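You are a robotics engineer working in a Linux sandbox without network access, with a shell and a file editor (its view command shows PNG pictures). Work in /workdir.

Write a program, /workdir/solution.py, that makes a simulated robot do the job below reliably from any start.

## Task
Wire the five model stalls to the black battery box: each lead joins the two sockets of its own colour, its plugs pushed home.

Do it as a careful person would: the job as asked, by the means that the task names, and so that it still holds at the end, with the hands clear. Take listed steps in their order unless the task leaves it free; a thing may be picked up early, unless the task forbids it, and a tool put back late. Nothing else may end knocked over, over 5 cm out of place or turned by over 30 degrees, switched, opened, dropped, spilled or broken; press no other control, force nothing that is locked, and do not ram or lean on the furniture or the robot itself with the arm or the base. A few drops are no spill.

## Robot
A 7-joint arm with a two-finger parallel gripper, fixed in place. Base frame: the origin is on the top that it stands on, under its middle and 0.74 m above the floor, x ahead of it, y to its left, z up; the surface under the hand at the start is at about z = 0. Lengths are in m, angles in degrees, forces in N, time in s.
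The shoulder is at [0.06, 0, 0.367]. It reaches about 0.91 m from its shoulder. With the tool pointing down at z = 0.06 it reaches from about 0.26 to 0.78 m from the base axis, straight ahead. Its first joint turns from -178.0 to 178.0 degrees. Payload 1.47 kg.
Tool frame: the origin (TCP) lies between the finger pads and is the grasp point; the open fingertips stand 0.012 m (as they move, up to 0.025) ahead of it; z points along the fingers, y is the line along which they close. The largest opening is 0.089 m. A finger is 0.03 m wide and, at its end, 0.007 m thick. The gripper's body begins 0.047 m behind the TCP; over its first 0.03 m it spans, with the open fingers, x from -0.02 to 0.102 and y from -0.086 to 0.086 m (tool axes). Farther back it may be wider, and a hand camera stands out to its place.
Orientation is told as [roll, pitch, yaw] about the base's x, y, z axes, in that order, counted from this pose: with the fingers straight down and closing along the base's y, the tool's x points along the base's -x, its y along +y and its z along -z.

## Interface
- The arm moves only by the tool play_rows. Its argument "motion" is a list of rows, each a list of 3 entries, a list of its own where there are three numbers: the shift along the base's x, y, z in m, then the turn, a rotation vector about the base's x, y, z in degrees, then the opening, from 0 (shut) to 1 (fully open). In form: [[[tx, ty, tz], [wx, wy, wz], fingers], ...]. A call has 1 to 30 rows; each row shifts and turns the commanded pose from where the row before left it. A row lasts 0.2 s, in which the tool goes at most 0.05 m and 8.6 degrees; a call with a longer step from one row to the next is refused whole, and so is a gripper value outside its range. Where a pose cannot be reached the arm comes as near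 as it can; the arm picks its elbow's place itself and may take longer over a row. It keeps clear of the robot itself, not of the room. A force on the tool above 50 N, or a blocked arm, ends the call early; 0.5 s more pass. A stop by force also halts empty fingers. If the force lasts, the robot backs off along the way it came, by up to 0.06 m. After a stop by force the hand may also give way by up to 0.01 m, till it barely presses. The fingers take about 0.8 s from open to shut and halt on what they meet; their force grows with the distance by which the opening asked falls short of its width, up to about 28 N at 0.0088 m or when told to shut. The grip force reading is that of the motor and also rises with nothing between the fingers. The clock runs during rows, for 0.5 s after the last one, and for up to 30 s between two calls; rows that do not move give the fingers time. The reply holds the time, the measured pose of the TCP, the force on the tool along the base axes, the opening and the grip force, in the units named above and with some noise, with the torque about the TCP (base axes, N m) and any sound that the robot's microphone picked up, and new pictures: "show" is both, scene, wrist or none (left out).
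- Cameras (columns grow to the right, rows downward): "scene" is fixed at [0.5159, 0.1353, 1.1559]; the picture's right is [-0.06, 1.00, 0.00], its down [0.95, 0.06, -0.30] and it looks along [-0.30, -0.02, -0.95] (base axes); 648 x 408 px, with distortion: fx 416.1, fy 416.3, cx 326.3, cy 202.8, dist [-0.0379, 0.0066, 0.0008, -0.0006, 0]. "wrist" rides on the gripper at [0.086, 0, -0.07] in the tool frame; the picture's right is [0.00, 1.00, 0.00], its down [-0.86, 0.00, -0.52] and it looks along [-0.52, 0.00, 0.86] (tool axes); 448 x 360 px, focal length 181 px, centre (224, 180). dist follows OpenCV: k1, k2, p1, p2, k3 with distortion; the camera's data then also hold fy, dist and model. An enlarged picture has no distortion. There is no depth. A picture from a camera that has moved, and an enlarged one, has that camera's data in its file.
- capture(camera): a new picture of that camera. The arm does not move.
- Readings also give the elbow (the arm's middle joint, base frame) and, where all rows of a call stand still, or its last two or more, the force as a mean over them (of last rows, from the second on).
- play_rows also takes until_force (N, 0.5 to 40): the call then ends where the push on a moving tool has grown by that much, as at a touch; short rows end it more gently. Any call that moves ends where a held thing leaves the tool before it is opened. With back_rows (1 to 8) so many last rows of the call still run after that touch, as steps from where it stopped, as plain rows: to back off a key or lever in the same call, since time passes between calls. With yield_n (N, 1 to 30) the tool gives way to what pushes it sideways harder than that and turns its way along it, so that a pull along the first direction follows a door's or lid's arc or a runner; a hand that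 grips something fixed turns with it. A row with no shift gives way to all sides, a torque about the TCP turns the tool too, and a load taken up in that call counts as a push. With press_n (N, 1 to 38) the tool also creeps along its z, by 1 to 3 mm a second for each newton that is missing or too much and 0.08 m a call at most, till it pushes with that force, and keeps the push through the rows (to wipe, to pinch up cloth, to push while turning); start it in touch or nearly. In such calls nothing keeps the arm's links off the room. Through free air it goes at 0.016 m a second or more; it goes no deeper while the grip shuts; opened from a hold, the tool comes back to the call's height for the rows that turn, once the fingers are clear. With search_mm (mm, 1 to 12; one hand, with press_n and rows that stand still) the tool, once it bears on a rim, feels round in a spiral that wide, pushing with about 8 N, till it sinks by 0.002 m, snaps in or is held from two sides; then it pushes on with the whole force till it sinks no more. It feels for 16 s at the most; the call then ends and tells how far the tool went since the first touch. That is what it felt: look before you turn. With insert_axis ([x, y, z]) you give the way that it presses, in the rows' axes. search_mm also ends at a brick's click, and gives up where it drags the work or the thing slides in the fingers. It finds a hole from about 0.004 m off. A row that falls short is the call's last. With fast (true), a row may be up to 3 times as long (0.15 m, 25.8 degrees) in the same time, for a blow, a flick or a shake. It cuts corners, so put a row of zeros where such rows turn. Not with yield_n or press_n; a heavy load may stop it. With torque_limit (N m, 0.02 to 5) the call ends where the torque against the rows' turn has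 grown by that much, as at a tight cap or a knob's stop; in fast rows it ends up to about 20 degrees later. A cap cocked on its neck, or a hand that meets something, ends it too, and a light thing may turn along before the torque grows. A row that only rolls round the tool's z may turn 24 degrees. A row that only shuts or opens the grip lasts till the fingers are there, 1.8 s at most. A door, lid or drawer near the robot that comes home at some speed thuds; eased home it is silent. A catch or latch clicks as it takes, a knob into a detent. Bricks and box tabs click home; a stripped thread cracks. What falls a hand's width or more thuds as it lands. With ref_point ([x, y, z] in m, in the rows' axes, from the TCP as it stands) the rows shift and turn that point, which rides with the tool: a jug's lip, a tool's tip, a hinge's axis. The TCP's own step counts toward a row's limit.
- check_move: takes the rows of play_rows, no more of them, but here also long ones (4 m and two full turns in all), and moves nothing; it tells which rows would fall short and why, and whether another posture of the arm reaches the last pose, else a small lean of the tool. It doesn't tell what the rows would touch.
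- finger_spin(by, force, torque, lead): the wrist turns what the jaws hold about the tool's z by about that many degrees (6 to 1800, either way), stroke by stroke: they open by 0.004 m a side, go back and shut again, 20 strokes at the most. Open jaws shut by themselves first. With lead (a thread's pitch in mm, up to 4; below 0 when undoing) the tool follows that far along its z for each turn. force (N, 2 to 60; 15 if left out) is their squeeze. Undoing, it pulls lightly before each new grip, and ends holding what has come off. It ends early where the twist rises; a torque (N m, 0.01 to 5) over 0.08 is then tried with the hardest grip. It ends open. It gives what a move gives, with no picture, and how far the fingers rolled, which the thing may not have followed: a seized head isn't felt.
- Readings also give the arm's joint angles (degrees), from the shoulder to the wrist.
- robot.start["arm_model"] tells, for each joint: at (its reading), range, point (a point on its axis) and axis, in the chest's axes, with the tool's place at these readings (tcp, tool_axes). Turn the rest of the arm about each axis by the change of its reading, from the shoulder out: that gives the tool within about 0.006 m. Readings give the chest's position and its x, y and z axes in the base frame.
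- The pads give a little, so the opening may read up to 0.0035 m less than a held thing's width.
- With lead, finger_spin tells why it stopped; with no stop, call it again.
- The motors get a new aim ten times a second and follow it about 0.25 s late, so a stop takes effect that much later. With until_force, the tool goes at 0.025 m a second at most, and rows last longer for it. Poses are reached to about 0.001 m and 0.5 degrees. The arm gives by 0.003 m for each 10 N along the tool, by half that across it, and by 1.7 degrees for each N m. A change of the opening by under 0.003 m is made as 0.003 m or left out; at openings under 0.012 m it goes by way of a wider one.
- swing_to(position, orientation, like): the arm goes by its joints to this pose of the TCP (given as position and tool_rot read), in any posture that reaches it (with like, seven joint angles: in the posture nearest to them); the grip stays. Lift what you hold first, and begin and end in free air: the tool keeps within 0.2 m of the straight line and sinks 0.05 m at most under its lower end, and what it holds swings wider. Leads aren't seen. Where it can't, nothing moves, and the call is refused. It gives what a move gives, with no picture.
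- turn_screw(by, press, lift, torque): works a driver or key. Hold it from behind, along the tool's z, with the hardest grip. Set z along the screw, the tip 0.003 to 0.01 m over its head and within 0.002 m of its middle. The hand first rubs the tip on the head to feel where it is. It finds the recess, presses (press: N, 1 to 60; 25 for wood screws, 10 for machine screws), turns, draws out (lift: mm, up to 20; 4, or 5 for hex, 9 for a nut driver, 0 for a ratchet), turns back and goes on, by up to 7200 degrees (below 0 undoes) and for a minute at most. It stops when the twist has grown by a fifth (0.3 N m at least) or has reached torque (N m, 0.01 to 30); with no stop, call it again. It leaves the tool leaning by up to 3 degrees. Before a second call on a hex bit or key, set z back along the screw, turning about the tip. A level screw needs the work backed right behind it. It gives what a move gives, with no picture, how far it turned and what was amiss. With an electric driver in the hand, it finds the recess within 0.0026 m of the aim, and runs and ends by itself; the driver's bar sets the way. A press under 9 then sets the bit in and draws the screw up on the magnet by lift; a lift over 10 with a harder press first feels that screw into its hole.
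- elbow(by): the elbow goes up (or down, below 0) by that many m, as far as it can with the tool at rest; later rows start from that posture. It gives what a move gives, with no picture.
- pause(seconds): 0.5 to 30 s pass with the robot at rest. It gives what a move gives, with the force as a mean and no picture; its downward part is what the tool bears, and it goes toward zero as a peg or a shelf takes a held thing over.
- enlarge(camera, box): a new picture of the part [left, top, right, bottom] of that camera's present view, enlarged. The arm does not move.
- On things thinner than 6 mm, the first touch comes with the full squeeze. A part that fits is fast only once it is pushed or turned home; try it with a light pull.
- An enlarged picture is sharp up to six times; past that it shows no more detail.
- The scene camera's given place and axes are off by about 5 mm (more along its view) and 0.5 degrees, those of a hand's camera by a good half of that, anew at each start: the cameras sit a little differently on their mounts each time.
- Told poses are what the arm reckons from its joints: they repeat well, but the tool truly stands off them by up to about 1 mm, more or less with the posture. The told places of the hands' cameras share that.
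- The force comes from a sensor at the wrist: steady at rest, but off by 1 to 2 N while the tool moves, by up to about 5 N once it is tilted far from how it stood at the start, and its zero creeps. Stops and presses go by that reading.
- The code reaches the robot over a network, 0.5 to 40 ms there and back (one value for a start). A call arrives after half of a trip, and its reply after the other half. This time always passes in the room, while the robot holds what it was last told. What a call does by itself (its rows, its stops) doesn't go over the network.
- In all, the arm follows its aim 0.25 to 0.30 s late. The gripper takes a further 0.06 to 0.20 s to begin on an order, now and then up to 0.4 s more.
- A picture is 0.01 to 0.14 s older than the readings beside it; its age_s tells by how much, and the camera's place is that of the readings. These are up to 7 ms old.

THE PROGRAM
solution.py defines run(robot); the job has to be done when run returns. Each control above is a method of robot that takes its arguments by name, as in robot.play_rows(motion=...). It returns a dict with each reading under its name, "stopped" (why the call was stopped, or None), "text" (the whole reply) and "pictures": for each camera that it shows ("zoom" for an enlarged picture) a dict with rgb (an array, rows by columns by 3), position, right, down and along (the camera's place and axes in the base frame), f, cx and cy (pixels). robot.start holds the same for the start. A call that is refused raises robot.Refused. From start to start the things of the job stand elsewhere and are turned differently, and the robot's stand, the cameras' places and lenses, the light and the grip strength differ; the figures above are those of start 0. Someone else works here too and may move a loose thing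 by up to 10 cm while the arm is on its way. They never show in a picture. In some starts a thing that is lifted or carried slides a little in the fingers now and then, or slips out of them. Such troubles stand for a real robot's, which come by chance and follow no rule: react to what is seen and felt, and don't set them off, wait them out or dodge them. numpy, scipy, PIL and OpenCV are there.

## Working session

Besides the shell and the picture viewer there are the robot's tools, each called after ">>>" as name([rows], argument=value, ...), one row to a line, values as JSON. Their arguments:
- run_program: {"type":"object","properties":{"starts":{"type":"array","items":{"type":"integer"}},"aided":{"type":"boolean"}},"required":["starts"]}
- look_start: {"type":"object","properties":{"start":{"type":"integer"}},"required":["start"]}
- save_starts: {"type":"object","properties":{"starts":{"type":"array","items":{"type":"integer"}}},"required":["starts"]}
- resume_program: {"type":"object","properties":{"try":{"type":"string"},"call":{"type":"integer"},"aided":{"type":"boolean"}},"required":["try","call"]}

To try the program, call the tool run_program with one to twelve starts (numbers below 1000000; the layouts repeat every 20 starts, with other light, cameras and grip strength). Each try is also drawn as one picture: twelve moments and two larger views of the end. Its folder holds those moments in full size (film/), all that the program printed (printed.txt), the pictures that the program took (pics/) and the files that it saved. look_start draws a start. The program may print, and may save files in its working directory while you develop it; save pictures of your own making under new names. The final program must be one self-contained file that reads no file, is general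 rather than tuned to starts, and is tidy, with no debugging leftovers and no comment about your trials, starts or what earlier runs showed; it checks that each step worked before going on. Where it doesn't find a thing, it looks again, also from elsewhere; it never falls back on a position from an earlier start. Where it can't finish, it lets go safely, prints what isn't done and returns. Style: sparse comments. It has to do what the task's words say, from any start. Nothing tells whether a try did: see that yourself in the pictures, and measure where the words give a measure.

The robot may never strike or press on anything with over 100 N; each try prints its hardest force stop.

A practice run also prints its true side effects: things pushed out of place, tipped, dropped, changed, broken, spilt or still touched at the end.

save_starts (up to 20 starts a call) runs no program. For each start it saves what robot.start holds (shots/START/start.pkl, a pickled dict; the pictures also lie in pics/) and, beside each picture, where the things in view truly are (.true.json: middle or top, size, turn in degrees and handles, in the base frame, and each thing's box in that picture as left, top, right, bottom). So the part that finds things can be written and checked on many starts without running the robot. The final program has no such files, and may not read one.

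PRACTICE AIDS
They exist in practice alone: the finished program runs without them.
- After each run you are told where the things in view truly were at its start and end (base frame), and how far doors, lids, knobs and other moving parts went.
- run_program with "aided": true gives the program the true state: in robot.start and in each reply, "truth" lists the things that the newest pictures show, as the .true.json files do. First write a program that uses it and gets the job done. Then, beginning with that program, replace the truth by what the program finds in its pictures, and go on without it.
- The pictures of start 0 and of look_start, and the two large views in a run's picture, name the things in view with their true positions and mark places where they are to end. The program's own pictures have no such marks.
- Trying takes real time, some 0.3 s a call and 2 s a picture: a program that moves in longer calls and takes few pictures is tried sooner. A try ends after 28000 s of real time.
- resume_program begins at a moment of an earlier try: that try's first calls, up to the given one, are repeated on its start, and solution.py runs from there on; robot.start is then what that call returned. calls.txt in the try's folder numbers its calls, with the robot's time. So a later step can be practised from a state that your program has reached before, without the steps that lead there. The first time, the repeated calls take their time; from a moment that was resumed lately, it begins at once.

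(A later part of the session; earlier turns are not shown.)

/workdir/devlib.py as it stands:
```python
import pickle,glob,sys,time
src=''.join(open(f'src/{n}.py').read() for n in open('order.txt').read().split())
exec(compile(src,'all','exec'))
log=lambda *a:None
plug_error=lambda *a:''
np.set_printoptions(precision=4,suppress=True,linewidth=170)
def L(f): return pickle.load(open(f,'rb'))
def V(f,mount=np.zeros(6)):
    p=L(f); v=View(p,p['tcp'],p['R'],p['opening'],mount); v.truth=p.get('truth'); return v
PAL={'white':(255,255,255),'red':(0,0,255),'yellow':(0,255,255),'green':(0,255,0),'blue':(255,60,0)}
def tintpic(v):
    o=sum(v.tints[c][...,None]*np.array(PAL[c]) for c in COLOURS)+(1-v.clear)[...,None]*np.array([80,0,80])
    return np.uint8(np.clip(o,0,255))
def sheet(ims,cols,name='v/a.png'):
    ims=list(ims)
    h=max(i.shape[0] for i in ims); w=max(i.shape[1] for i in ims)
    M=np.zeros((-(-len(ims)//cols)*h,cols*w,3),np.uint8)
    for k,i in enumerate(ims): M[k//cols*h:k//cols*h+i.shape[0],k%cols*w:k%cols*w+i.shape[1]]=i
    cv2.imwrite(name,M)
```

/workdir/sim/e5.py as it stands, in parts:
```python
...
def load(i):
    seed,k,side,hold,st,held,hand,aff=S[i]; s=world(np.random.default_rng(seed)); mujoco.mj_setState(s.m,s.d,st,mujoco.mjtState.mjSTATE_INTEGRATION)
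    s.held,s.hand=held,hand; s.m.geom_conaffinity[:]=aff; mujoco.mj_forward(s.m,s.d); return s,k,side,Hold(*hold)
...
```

```bash
cd /workdir && ls runs | tail -14 && cat ext.py && python3 ext.py 041; for s in 62 57 56; do echo == $s; grep -h "NOTE slide" runs/041_start$s/log.txt; python3 lg.py 041_start$s; done
```

```text
040_start46
040_start52
041_start41
041_start44
041_start47
041_start51
041_start53
041_start54
041_start55
041_start56
041_start57
041_start59
041_start62
041_start72
import pickle,glob,json,sys,numpy as np
for r in sorted(glob.glob(f'runs/{sys.argv[1]}_*')):
    T={}
    for f in sorted(glob.glob(r+'/v*.pkl'))[-2:]:
        for t in pickle.load(open(f,'rb'))['truth'] or []: T[t['name']]=t
    m=T['model stall street']
    print(r[14:],m['centre'][:2],m['yaw']+90,[(k[0],round(min(c[0] for c in t['corners'])-m['centre'][0],3),min(t['corners'])[1:]) for k,t in T.items() if k.endswith('lead') and min(c[0] for c in t['corners'])-m['centre'][0]<-.085])
41 [0.297, 0.105] 2.0 [('r', -0.17, [0.201, 0.036]), ('g', -0.1, [0.231, 0.079]), ('b', -0.092, [-0.062, 0.044])]
44 [0.332, 0.048] 1.0 [('r', -0.095, [0.071, 0.079]), ('g', -0.11, [0.189, 0.069]), ('b', -0.106, [-0.086, 0.071]), ('w', -0.085, [0.113, 0.082])]
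47 [0.298, 0.087] 0.0 [('r', -0.094, [0.113, 0.079]), ('b', -0.101, [-0.073, 0.044]), ('w', -0.088, [0.163, 0.086])]
51 [0.286, 0.091] -3.0 [('r', -0.154, [0.198, 0.04]), ('y', -0.092, [-0.014, 0.076]), ('b', -0.116, [-0.048, 0.038]), ('w', -0.087, [0.164, 0.074])]
53 [0.297, 0.048] 4.0 [('r', -0.092, [0.059, 0.081]), ('g', -0.093, [0.152, 0.085]), ('b', -0.091, [-0.117, 0.044]), ('w', -0.1, [0.126, 0.081])]
54 [0.291, 0.052] 6.0 [('r', -0.16, [0.144, 0.023]), ('g', -0.153, [0.039, 0.06]), ('b', -0.088, [-0.128, 0.042]), ('w', -0.095, [0.118, 0.083])]
55 [0.297, 0.003] 2.0 [('r', -0.159, [0.107, 0.029]), ('g', -0.09, [0.112, 0.086])]
56 [0.298, 0.091] 1.0 [('r', -0.169, [0.191, 0.037]), ('g', -0.097, [0.22, 0.079]), ('b', -0.107, [-0.084, 0.041])]
57 [0.268, 0.1] 0.0 [('r', -0.143, [0.25, 0.079]), ('y', -0.088, [0.007, 0.075]), ('g', -0.114, [0.239, 0.058]), ('b', -0.095, [-0.071, 0.025]), ('w', -0.086, [0.162, 0.077])]
59 [0.297, -0.05] 0.0 [('r', -0.151, [0.058, 0.024]), ('y', -0.108, [-0.148, 0.062]), ('g', -0.093, [0.081, 0.077]), ('b', -0.106, [-0.179, 0.074])]
62 [0.273, 0.102] 0.0 [('r', -0.144, [0.249, 0.062]), ('y', -0.092, [0.001, 0.077]), ('g', -0.121, [0.237, 0.054]), ('b', -0.114, [-0.061, 0.022]), ('w', -0.101, [0.185, 0.069])]
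72 [0.27, 0.09] 2.0 [('r', -0.157, [0.194, 0.029]), ('g', -0.097, [0.259, 0.082]), ('b', -0.099, [-0.067, 0.028]), ('w', -0.096, [0.17, 0.065])]
== 62
NOTE slide 40 40 [-13.1, -0.3, 9.0]
0:white [3, 5] 55.7 at(0.16,0.32,0.020)a30 s-1/0.97  h29 h32 h32 h32P p-1.1>-4.6@12 p-4.6>-9.4@22s =>T0.8/0.35T1
1:white [5] 134.7 at(0.27,0.37,0.020)a90 s1/0.89  h89 h90 PIV-5 h16 h14 h14 p-0.7>-4.4@14 !regrip 28.3 0.012 p-7.8>-13.4@18s =>T1.0/0.30T0
2:yellow [1, 8] 241.5 at(0.15,-0.14,0.020)a30 #191HARD !hand cannot be brought over yellow plug
3:yellow [1, 8] 261.9 at(0.15,-0.18,0.020)a30 s-4/0.93  h29 h31 h33 p-1.6>-1.6@18 p-2.5>-11.0@18s =>T-0.5/0.36T-0
4:yellow [8] 336.2 at(0.29,-0.13,0.020)a100 s3/0.91  h100 h101 PIV-4 h19 h19 h19 p-1.2>-4.7@15 !regrip 28.0 0.0125 p-8.7>-14.0@16s =>T0.5/0.40T1
5:red [2, 9] 446.6 at(0.16,0.39,0.020)a30 s-3/0.94  h29 h29 h29P p-2.8>-10.5@18s =>T-0.8/0.32T1
6:red [9] 519.6 at(0.27,0.34,0.020)a90 s0/0.93  h90 h93 PIV-6 h12 h13 h13 p-1.6>-5.2@12 !regrip 28.0 0.0125 p-9.1>-13.9@15s =>T1.1/0.38T1
7:green [4, 7] 634.9 at(0.15,-0.23,0.020)a30 s-4/0.96  h30 h29 h30 p-1.4>-6.7@15 p-6.7>-10.6@16s =>T-0.2/0.35T-0
8:green [7] 711.3 at(0.27,0.34,0.020)a90 s2/0.95  h90 h93 PIV-5 h17 h16 h16 !sweep 325 6+12 0.5 h17 !sweep 505 12+30 0.3 h17 p-1.8>-4.7@12 !regrip 28.0 0.012 p-7.5>-12.2@17s =>T-1.2/0.29T0
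9:blue [0, 6] 836.8 at(0.16,0.48,0.020)a30 s-4/0.95  h29 h38F h37 h34 p-2.3>-9.1@15s =>T-0.5/0.37T1
10:blue [6] 917.0 at(0.26,-0.13,0.020)a110 s2/0.93  h110 h111 PIV-3 h16 h16 h16 p-1.3>-5.5@14 !regrip 27.9 0.012 p-8.8>-13.4@16s =>T-0.9/0.32T1 !FINAL white3:1 white5:0 red2:1 red9:1 yellow1:-0 yellow8:1 green4:-0 green7:0 blue0:1 blue6:1 cpu 59
== 57
NOTE slide 40 38 [-15.5, 0.8, 10.0]
0:white [3, 5] 57.5 at(0.19,0.32,0.020)a30 s-6/0.97  h30 h29 h29P p-0.4>-6.0@13 p-6.0>-10.0@13s =>T0.1/0.34T-0
1:white [5] 135.7 at(0.27,0.34,0.020)a90 s2/0.88  h90 h92[e2,+1] PIV-5 h17 h16 h16 p-0.3>-5.0@14 !regrip 27.7 0.0122 p-8.2>-12.7@18s =>T-4.3/0.35T1
2:yellow [1, 8] 245.4 at(0.14,-0.17,0.020)a30 s-5/0.92  h29 h29 h28 p-2.8>-5.9@16 p-5.9>-10.6@21s =>T-0.3/0.39T-0
3:yellow [8] 319.3 at(0.28,-0.14,0.020)a100 s3/0.92  h101 h102[e2,+2] PIV-4 h14 h14[e2,+1] h14 p-0.8>-5.5@14 !regrip 27.9 0.0122 p-7.9>-12.3@19s =>T-0.2/0.39T0
4:red [2, 9] 433.1 at(0.18,0.39,0.020)a30 s-5/0.93  h30 h31 h31P p-0.9>-5.9@13 p-5.9>-10.3@14s =>T0.3/0.37T-0
5:red [9] 506.7 at(0.27,0.34,0.020)a90 s1/0.93  h91 h92 PIV-4 h14 h14 h14 p-0.7>-4.4@13 !regrip 28.2 0.0119 p-8.0>-13.2@24s =>T0.9/0.37T1
6:green [4, 7] 621.8 at(0.14,-0.22,0.020)a30 s-4/0.95  h29 h31 h29 p-2.5>-6.2@13 p-6.2>-10.0@16s =>T-0.2/0.36T-0
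7:green [7] 697.4 at(0.27,0.34,0.020)a90 s3/0.95  h90 h91 PIV-5 h14 h13 h13 p-1.0>-8.8@16s =>T0.8/0.33T1
8:blue [0, 6] 800.0 at(0.18,0.47,0.020)a30 s-3/0.93  h30 h30 h28 p-1.2>-5.8@13 p-5.8>-10.4@18s =>T-0.9/0.30T-0
9:blue [6] 873.7 at(0.29,-0.16,0.020)a110 s0/0.94  h110 !LOST MODEL h111 PIV-4 h16 !LOST MODEL h16 h16 !sweep 195 6+30 0.2 h16 !sweep 375 12+12 0.1 h16 !sweep 190 6+30 -0.2 h17 !sweep 200 6+30 -0.2 h16 p-1.6>-6.2@13 !regrip 28.4 0.0119 p-8.0>-14.1@27s =>T-0.9/0.36T0 !FINAL white3:-0 white5:1 red2:-0 red9:1 yellow1:-0 yellow8:1 green4:-0 green7:1 blue0:-0 blue6:0 cpu 59
== 56
NOTE slide 39 39 [-13.1, -0.1, 8.1]
0:white [3, 5] 56.4 at(0.20,0.31,0.020)a27 s-1/0.97  h26 !arm was held back on its way with white plug
1:white [3, 5] 137.8 at(0.32,0.37,0.020)a90 s4/0.91  h91[e2,+2] h89 PIV-7 h26 h26 h26 p-1.0>-4.9@13 !regrip 27.2 0.0124 p-6.5>-11.4@19s =>T-0.6/0.39T1
2:white [5] 286.5 at(0.35,0.40,0.020)a90 s7/0.9  h91F[e2,+1] h91 PIV-6 h20 h21[e3,-1] h20 p0.4>-3.9@14 !regrip 28.3 0.0124 p-9.1>-14.3@17s =>T1.3/0.29T1
3:yellow [1, 8] 396.0 at(0.19,-0.14,0.020)a30 s0/0.94  h29 h31 h30[e3,-0] p-4.0>-10.9@18s =>T-0.4/0.39T-0
4:yellow [8] 469.6 at(0.30,-0.14,0.020)a100 s3/0.95  h100 h100 PIV-6 h18 h18 h17 p-1.2>-4.3@14 !regrip 27.9 0.012 p-8.7>-14.0@25s =>T1.6/0.36T1
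5:red [2, 9] 585.3 at(0.21,0.39,0.020)a30 s-3/0.94  h29 h30[e2,-1] h31[e3,-1] p-1.6>-6.5@13 p-6.5>-11.2@18s =>T-1.6/0.39T-0
6:red [9] 661.8 at(0.29,0.32,0.020)a90 s1/0.93  h91 h91 PIV-6 h19 h19 h19 p-2.1>-5.6@16 !regrip 28.0 0.012 p-8.8>-14.1@21s =>T0.6/0.39T1
7:green [4, 7] 778.1 at(0.19,-0.22,0.020)a30 s-1/0.98  h29 h31 h28[e3,-2] p-1.9>-1.9@10 p-3.1>-6.9@13 p-6.9>-11.0@14s =>T-1.5/0.37T-0
8:green [7] 857.0 at(0.29,0.34,0.020)a90 s1/0.94  h90 h91 PIV-5 h16 h16 h16 p-1.3>-5.7@15 !regrip 27.6 0.012 p-9.0>-13.7@15s =>T-0.3/0.40T0
9:blue [0, 6] 968.2 at(0.21,0.47,0.020)a30 s-5/0.95  h30 h29 h28 p-2.1>-5.8@13 p-5.8>-11.0@18s =>T-0.2/0.32T-0
10:blue [6] 1041.4 at(0.34,-0.16,0.020)a100 s1/0.93  h100 h100 PIV-4 h16 h16 h17 !sweep 345 6+12 -0.4 h17 !sweep 525 12+30 -0.8 h18 p-2.4>-10.8@15s =>T-0.5/0.46T0 !FINAL white3:1 white5:1 red2:-0 red9:1 yellow1:-0 yellow8:1 green4:-0 green7:0 blue0:-0 blue6:0 cpu 60
```

View /workdir/runs/041_start62/film.png

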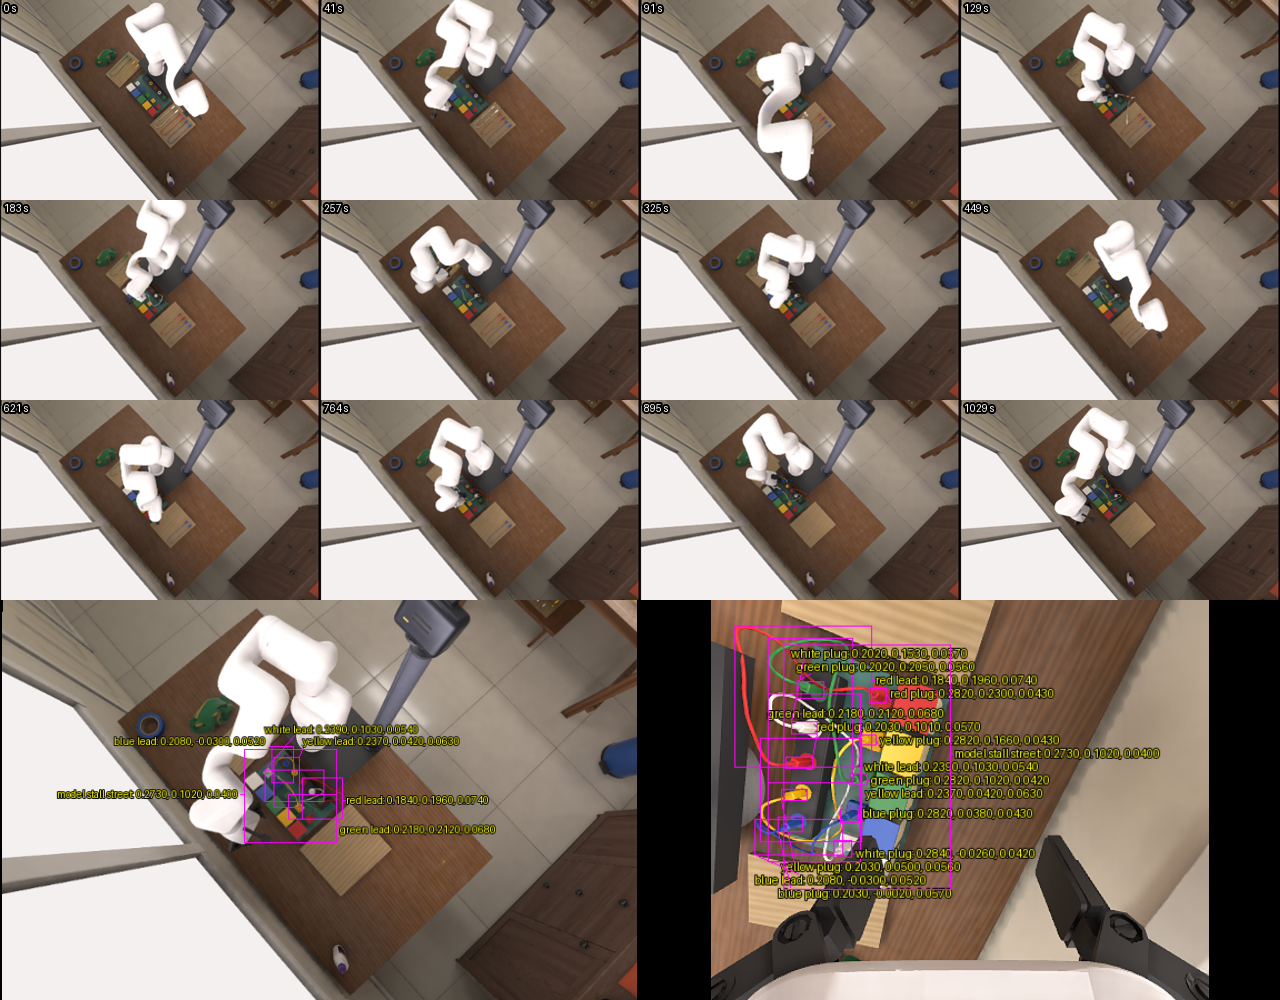

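```bash
cd /workdir && cat > fin.py <<'E'
import pickle,glob,sys,cv2,numpy as np
ims=[]
for r in sys.argv[1:]:
    for f in sorted(glob.glob(f'runs/{r}/v*.pkl'))[-2:]:
        im=pickle.load(open(f,'rb'))['rgb'][...,::-1].copy()
        im=cv2.resize(im,(448,360)); cv2.putText(im,r[4:],(4,16),0,.5,(255,0,255),2); ims.append(im)
while len(ims)%4: ims.append(ims[0]*0)
cv2.imwrite('v/a.png',np.vstack([np.hstack(ims[k:k+4]) for k in range(0,len(ims),4)]))
E
python3 fin.py 041_start62 041_start57 041_start72 041_start41 041_start47 041_start53
```

```text
(no output)
```

View /workdir/v/a.png

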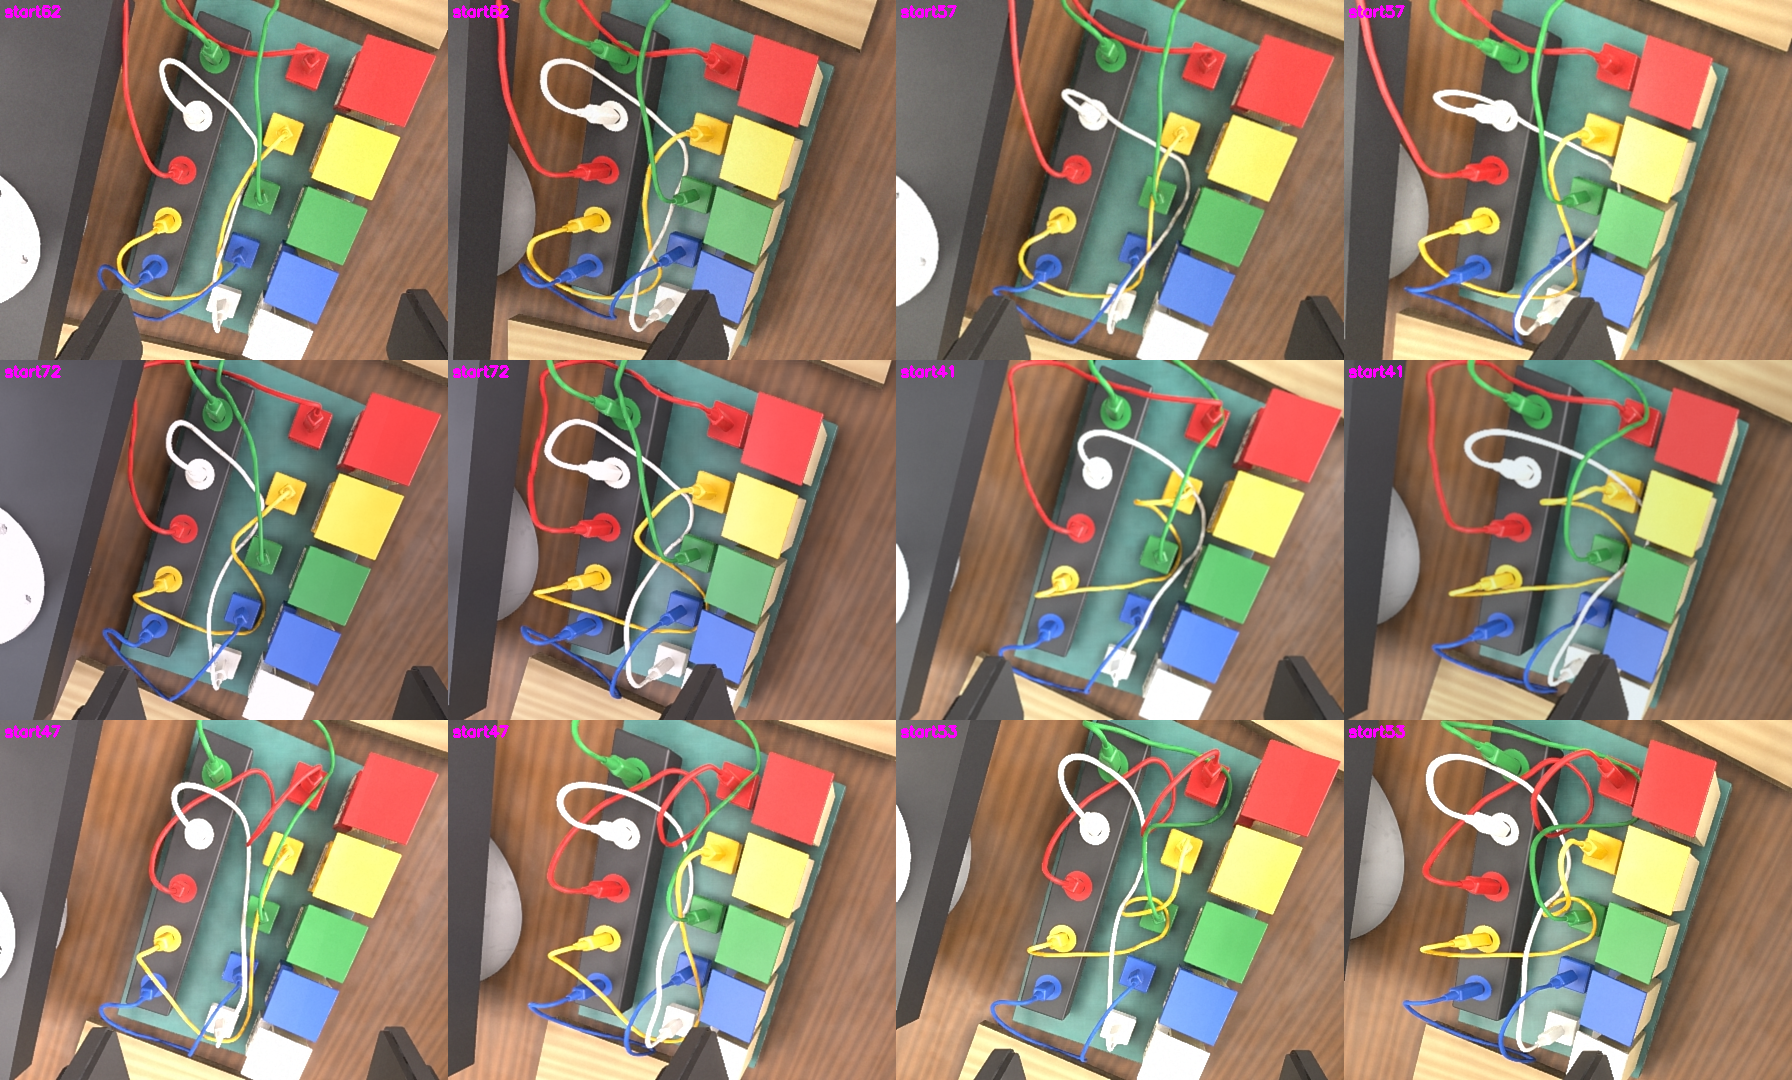

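```bash
cd /workdir; ls sim; cat sim/cs.py; ls -t sim/*.py | head -3; grep -h "HELD" runs/041_start62/log.txt | sed 's/.*lean/lean/' | tr '\n' ';'
```

```text
c1.py
c2.py
cs.py
e1.py
e2.py
e3.out
e3.py
e4.py
e5.py
e6.py
e7.py
e8.py
states.pkl
"""My own rough model of the leads, for planning only."""
import numpy as np, mujoco, cv2, sys, os
os.chdir('/workdir'); exec(open('devlib.py').read())
COL={'white':(150,150,150),'red':(0,0,255),'yellow':(0,190,220),'green':(0,160,0),'blue':(255,60,0)}
SOCK={'white': (3, 5), 'red': (2, 9), 'yellow': (1, 8), 'green': (4, 7), 'blue': (0, 6)}
def quat(R): return Rotation.from_matrix(R).as_quat()[[3,0,1,2]]
def f(v): return ' '.join(f'{x:.6g}' for x in np.ravel(v))
def u_nodes(n,leg=0.17,r=0.021):
    s=np.linspace(0,2*leg+np.pi*r,n+1); out=[]
    for t in s:
        if t<leg: out.append([t,-r,0])
        elif t<leg+np.pi*r: a=(t-leg)/r; out.append([leg+r*np.sin(a),-r*np.cos(a),0])
        else: out.append([leg-(t-leg-np.pi*r),r,0])
    return np.array(out)
class Sim:
    def __init__(s,pose,leads,boards,EI=1.5e-5,rho=0.012,mp=0.005,n=24,damp=0.03,fl=0.0,mu=0.6,dt=0.002,hand=True):
        s.pose=np.array(pose); s.names=list(leads); s.n=n; s.boards=boards
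        x=[f'<mujoco><option timestep="{dt}" integrator="implicitfast" cone="elliptic" jacobian="sparse"/><size memory="50M"/><default><geom friction="{mu} .005 .0001" solref=".006 1" contype="1" conaffinity="0"/></default><worldbody><geom type="plane" size="2 2 .1"/>']
        for (bx,by,yaw,w) in boards: x.append(f'<geom type="box" pos="{bx} {by} .007" euler="0 0 {yaw}" size=".125 {w/2} .007"/>')
        x.append('<geom type="box" pos="-.03 .0375 .05" size=".163 .1775 .05"/><geom type="cylinder" pos=".06 0 .2" size=".065 .2"/>')
        x.append(f'<body name="model" pos="{pose[0]} {pose[1]} 0" euler="0 0 {np.degrees(pose[2])}"><geom type="box" pos="0 0 .008" size=".105 .165 .008"/><geom type="box" pos="-.07 0 .029" size=".025 .135 .013"/>')
        for k in SLOTS:
            x.append(f'<geom type="box" pos=".01 {.064*k} .022" size=".016 .016 .006"/><geom type="box" pos=".074 {.064*k} .042" size=".022 .026 .026"/><geom type="box" pos=".072 {.064*k} .074" euler="0 -12 0" size=".029 .029 .002"/>')
        x.append('</body>')
        hg='contype="1" conaffinity="0"' if hand else 'contype="0" conaffinity="0"'
        x.append('<body name="hand" mocap="true" pos=".4 0 .8">')
        for sg in (-1,1):
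            x.append(f'<geom {hg} type="box" pos="0 {sg*.0112} .002" size=".015 .0035 .022"/><geom {hg} type="box" pos="0 {sg*.022} -.026" size=".012 .011 .012"/><geom {hg} type="box" pos="0 {sg*.04} -.052" size=".012 .026 .012"/>')
        x.append(f'<geom {hg} type="box" pos="0 0 -.062" size=".023 .052 .015"/><geom {hg} type="box" pos="0 0 -.111" size=".038 .052 .034"/><geom {hg} type="box" pos="-.045 0 -.104" size=".012 .025 .02"/><geom {hg} type="box" pos=".0925 0 -.087" euler="0 -31 0" size=".0135 .0125 .014"/><geom {hg} type="capsule" fromto=".09 0 -.095 .037 0 -.125" size=".005"/><geom {hg} type="cylinder" pos="0 0 -.2" size=".05 .055"/></body>')
        eq=[];ex=[]
        for c,(cx,cy,yaw) in leads.items():   # cx,cy: midway between the plug centres; yaw: direction of the U
            P=u_nodes(n); l=np.linalg.norm(np.diff(P,axis=0),axis=1); k=EI/l.mean(); C='contype="1" conaffinity="1"'
            R=Rotation.from_euler('z',yaw,degrees=True).as_matrix()
            def plug(name): return f'<geom name="{name}" {C} type="box" size=".013 .006 .006" mass="{mp*.8}"/><geom name="{name}p" {C} type="capsule" fromto="-.013 0 0 -.0205 0 0" size=".0025" mass="{mp*.15}"/><geom {C} type="capsule" fromto=".013 0 0 .021 0 0" size=".003" mass="{mp*.05}"/>'
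            p0=np.array([cx,cy,.02])+R@[0,-.021,0]
            x.append(f'<body name="{c}0" pos="{f(p0)}" euler="0 0 {yaw}"><freejoint/>{plug(c+"g0")}')
            J=f'<joint type="ball" stiffness="{k}" damping="{k*damp}" armature="2e-7" frictionloss="{fl}"/>'
            for i in range(n):
                pos=[.023,0,0] if i==0 else P[i]-P[i-1]
                x.append(f'<body name="{c}s{i}" pos="{f(pos)}">{J}<geom {C} type="capsule" fromto="0 0 0 {f(P[i+1]-P[i])}" size=".0018" mass="{rho*l[i]}"/>')
            x.append(f'<body name="{c}1" pos="{f(P[n]-P[n-1]-[.023,0,0])}"><joint type="ball" pos=".023 0 0" stiffness="{k}" damping="{k*damp}" armature="2e-7" frictionloss="{fl}"/>{plug(c+"g1")}</body>'+'</body>'*(n+1))
            for e in (0,1):
                x.append(f'<body name="{c}m{e}" mocap="true"/>'); eq.append(f'<weld name="{c}w{e}" body1="{c}m{e}" body2="{c}{e}" relpose="0 0 0 1 0 0 0" active="false" solref=".005 1" solimp=".999 .9999 .001" torquescale="1"/>')
        x.append('</worldbody><equality>'+''.join(eq)+'</equality></mujoco>')
        s.m=mujoco.MjModel.from_xml_string(''.join(x)); s.d=mujoco.MjData(s.m); s.held=None; s.hand=(np.array([.4,0,.8]),TOOL_DOWN); s.set_hand(*s.hand); s.fmax=0; s.wait(.3)
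    def mid(s,name): return s.m.body(name).mocapid[0]
    def set_hand(s,p,R):
        s.hand=(p,R); i=s.mid('hand'); s.d.mocap_pos[i]=p; s.d.mocap_quat[i]=quat(R)
        if s.held:
            c,e,rp,rR=s.held; i=s.mid(f'{c}m{e}'); s.d.mocap_pos[i]=p+R@rp; s.d.mocap_quat[i]=quat(R@rR)
    def plug(s,c,e): b=s.d.body(f'{c}{e}'); return b.xpos.copy(),-b.xmat.reshape(3,3)[:,0].copy()
    def nodes(s,c): return np.array([s.d.body(f'{c}s{i}').xpos for i in range(s.n)]+[s.plug(c,1)[0]-.023*s.plug(c,1)[1]])
    def wait(s,t):
        for _ in range(int(t/s.m.opt.timestep)): mujoco.mj_step(s.m,s.d)
    def grab(s,c,e):
        b=s.d.body(f'{c}{e}'); p,R=s.hand; M=R.T@b.xmat.reshape(3,3)
        ax=unit(M[:,0]*[1,0,1]); y=max([sg*M[:,j] for j in (1,2) for sg in (1,-1)],key=lambda v:v[1])
        fix=Rotation.align_vectors([ax,[0,1,0]],[M[:,0],y])[0].as_matrix()
        s.held=(c,e,R.T@(b.xpos-p)*[1,0,1],fix@M); s.set_hand(p,R); s.d.eq_active[s.m.equality(f'{c}w{e}').id]=1
    def pivot(s,hold):
        c,e,rp,rR=s.held; now=np.degrees(np.arctan2(-rR[0,0],-rR[2,0]))
        for u in np.linspace(0,1,200):
            s.held=(c,e,rp+(hold.centre-rp)*u,Rotation.from_euler('y',(hold.angle-now)*u,degrees=True).as_matrix()@rR); s.set_hand(*s.hand); s.wait(.006)
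    def enter(s): c,e=s.held[:2]; s.m.geom_conaffinity[s.m.geom(f'{c}g{e}p').id]=0
    def release(s,seat=True):
        c,e=s.held[:2]; s.held=None
        if not seat: s.d.eq_active[s.m.equality(f'{c}w{e}').id]=0
    def jump(s,p,R): s.set_hand(np.array(p,float),R); s.wait(.004)
    def move(s,poses,v=.17,w=35,watch=None):
        for p,R in poses:
            p0,R0=s.hand; tw=Rotation.from_matrix(R@R0.T).as_rotvec()
            T=max(np.linalg.norm(p-p0)/v,np.degrees(np.linalg.norm(tw))/w,.02); n=int(T/s.m.opt.timestep/2)
            Rs=Rotation.from_rotvec(np.outer(np.arange(1,n+1)/n,tw)).as_matrix()@R0
            for k in range(n):
                s.set_hand(p0+(p-p0)*(k+1)/n,Rs[k]); mujoco.mj_step(s.m,s.d,2)
                if k%20==0:
                    F=s.d.efc_force[:s.d.ne].reshape(-1,6)[:,:3]
                    if len(F): s.fmax=max(s.fmax,np.linalg.norm(F,axis=1).max())
    def draw(s,label='',px=700):
        im=np.full((int(.72*px),int(.9*px),3),255,np.uint8)
        top=lambda p:np.int32(np.stack([(.45-(p[...,1]-s.pose[1]))*px,(.65-p[...,0])*px],-1))
        side=lambda p:np.int32(np.stack([(.45-(p[...,1]-s.pose[1]))*px,(.715-p[...,2])*px],-1))
        for g in range(s.m.ngeom):
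            if s.m.geom_type[g]==6 and s.m.geom_bodyid[g]<=2:
                P=s.d.geom_xpos[g]+corners(*[(-a,a) for a in s.m.geom_size[g]])@s.d.geom_xmat[g].reshape(3,3).T
                if P[:,2].min()<.3: cv2.polylines(im,[cv2.convexHull(top(P))],True,(200,200,200) if s.m.geom_bodyid[g]<2 else (255,200,200))
                if s.m.geom_bodyid[g]==1: cv2.polylines(im,[cv2.convexHull(side(P))],True,(200,200,200))
        for c in s.names:
            for k in SOCK[c]: cv2.circle(im,tuple(top(placed(HOLES[k],s.pose)).tolist()),4,COL[c],1)
            N=s.nodes(c)
            for pr in (top,side):
                for a,b in zip(N,N[1:]): cv2.line(im,tuple(pr(a).tolist()),tuple(pr(b).tolist()),COL[c],1 if a[2]<.05 or pr is side else 2 if a[2]<.1 else 3,cv2.LINE_AA)
                for e in (0,1):
                    p,a=s.plug(c,e); cv2.line(im,tuple(pr(p-.013*a).tolist()),tuple(pr(p+.013*a).tolist()),COL[c],6); cv2.line(im,tuple(pr(p-.023*a).tolist()),tuple(pr(p+.023*a).tolist()),(0,0,0),1)
        cv2.putText(im,label,(4,16),0,.5,(0,0,0),1); return im
def world(rng,names=COLOURS,**kw):
    pose=(rng.uniform(.23,.33),rng.uniform(-.05,.1),rng.uniform(-.05,.05))
    L=np.array([rng.uniform(.26,.32),pose[1]+rng.uniform(.3,.33),0]); yl=rng.uniform(-3,10)
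    R=np.array([rng.uniform(.26,.32),pose[1]-rng.uniform(.27,.3),0]); yr=rng.uniform(-8,8)
    def at(B,y,off): p=B-.096*heading(y)+off*heading(y+90.); return (p[0],p[1],y)
    leads={'white':at(L,yl,-.08),'red':at(L,yl,0),'blue':at(L,yl,.08),'yellow':at(R,yr,.042),'green':at(R,yr,-.042)}
    kw={'EI':7e-5*np.exp(rng.uniform(-.3,.3)),'mp':.004,'mu':rng.uniform(.35,.6),'damp':.05,**kw}
    return Sim(pose,{c:leads[c] for c in names},[(*L[:2],yl,.25),(*R[:2],yr,.17)],**kw)
def path(pts):
    """pts: (plug centre, side, lean, hold) -> poses, finely interpolated"""
    out=[]
    for a,b in zip(pts,pts[1:]):
        for u in np.linspace(0,1,7)[1:]:
            T=tool_axes(a[1]+u*(b[1]-a[1]),a[2]+u*(b[2]-a[2])); out.append((a[0]+u*(b[0]-a[0])-T@b[3].centre,T))
    return out
def pin_axis(a): return np.array([np.sin(np.radians(a)), 0, np.cos(np.radians(a))])
def patch_hold(a): return Hold(np.array([.012,0,.02])+.0105*pin_axis(a),a)
def fine(N): return np.vstack([np.linspace(a,b,8,endpoint=False) for a,b in zip(N,N[1:])])
def cover(s,k,names,r=.008):
    """height above the face of the lowest cord within r of the socket's axis"""
    h=placed(HOLES[k],s.pose); P=np.vstack([fine(s.nodes(c)) for c in names]+[np.zeros((0,3))]); P=P[(np.linalg.norm((P-h)[:,:2],axis=1)<r)&(P[:,2]>h[2])]
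    return P[:,2].min()-h[2] if len(P) else 1.
def leave(s,seat=True):
    s.release(seat); s.move([(s.hand[0]-.07*s.hand[1][:,2],s.hand[1])]); s.move([(lifted(s.hand[0],.33),s.hand[1])]); s.jump([.4,0,.9],TOOL_DOWN); s.wait(.5)

def terrain_of(s,seated=(),loose=()):
    t=Terrain.__new__(Terrain); t.clutter=np.zeros(np.int32(np.round((t.HIGH-t.LOW)/t.CELL)),np.float32)
    t.boards=[placed(corners((-.125,.125),(-w/2,w/2),[0]),(x,y,np.radians(a)))[:,:2] for x,y,a,w in s.boards]; t.build(s.pose,seated,loose); return t
OPEN=hand_points(.022)
def trapped(s,k):
    h=placed(HOLES[k],s.pose); P=np.vstack([fine(s.nodes(c)) for c in s.names])-h
    return bool(((np.linalg.norm(P[:,:2],axis=1)<.0075)&(P[:,2]>0)&(P[:,2]<.008)).any())
def insert(s,k,side,hold,stir):
    hole=placed(HOLES[k],s.pose); T=tool_axes(side,-hold.angle); at=lambda h,d=0:(over_socket(hold,hole,side,h)+d,T)
    before=cover(s,k,s.names); s.move([at(.03),at(.0015)],v=.06)
    if stir: s.move([at(.0015,stir*min(1,a/200)*heading(1.*a)) for a in range(30,601,30)]+[at(.0015)],v=.06); s.wait(.7)
    s.enter(); s.move([at(-.006)],v=.03); bad=trapped(s,k); s.move([at(-.0095 if not bad else -.0062)],v=.03); return before,bad
sim/e8.py
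sim/e7.py
sim/e6.py
lean 60 side 180 pic 16;lean -29 side -20 pic 18;lean -31 side -29 pic 20;lean -32 side -29 pic 21;lean 0 side 49 pic 28;lean -30 side 1 pic 30;lean -20 side 1 pic 32;lean -15 side -49 pic 34;lean -14 side -49 pic 35;lean 60 side -175 pic 46;lean -29 side 30 pic 48;lean -31 side 30 pic 49;lean -10 side -46 pic 56;lean -30 side 0 pic 58;lean -20 side 0 pic 60;lean -20 side 60 pic 62;lean -19 side 60 pic 63;lean 60 side -180 pic 70;lean -30 side -10 pic 72;lean -29 side -9 pic 73;lean 0 side 38 pic 80;lean -30 side 0 pic 82;lean -20 side 1 pic 84;lean -12 side 60 pic 86;lean -13 side 60 pic 87;lean 60 side -175 pic 94;lean -30 side -10 pic 96;lean -30 side -10 pic 97;lean 0 side 46 pic 104;lean -30 side 0 pic 106;lean -20 side 0 pic 108;lean -17 side -50 pic 111;lean -16 side -50 pic 112;lean -16 side -50 pic 113;lean -17 side -50 pic 114;lean 60 side -180 pic 121;lean -29 side 10 pic 123;lean -38 side -39 pic 125;lean -37 side -40 pic 126;lean -20 side -47 pic 133;lean -40 side 0 pic 135;lean -20 side 0 pic 137;lean -17 side 50 pic 139;lean -16 side 50 pic 140;
```

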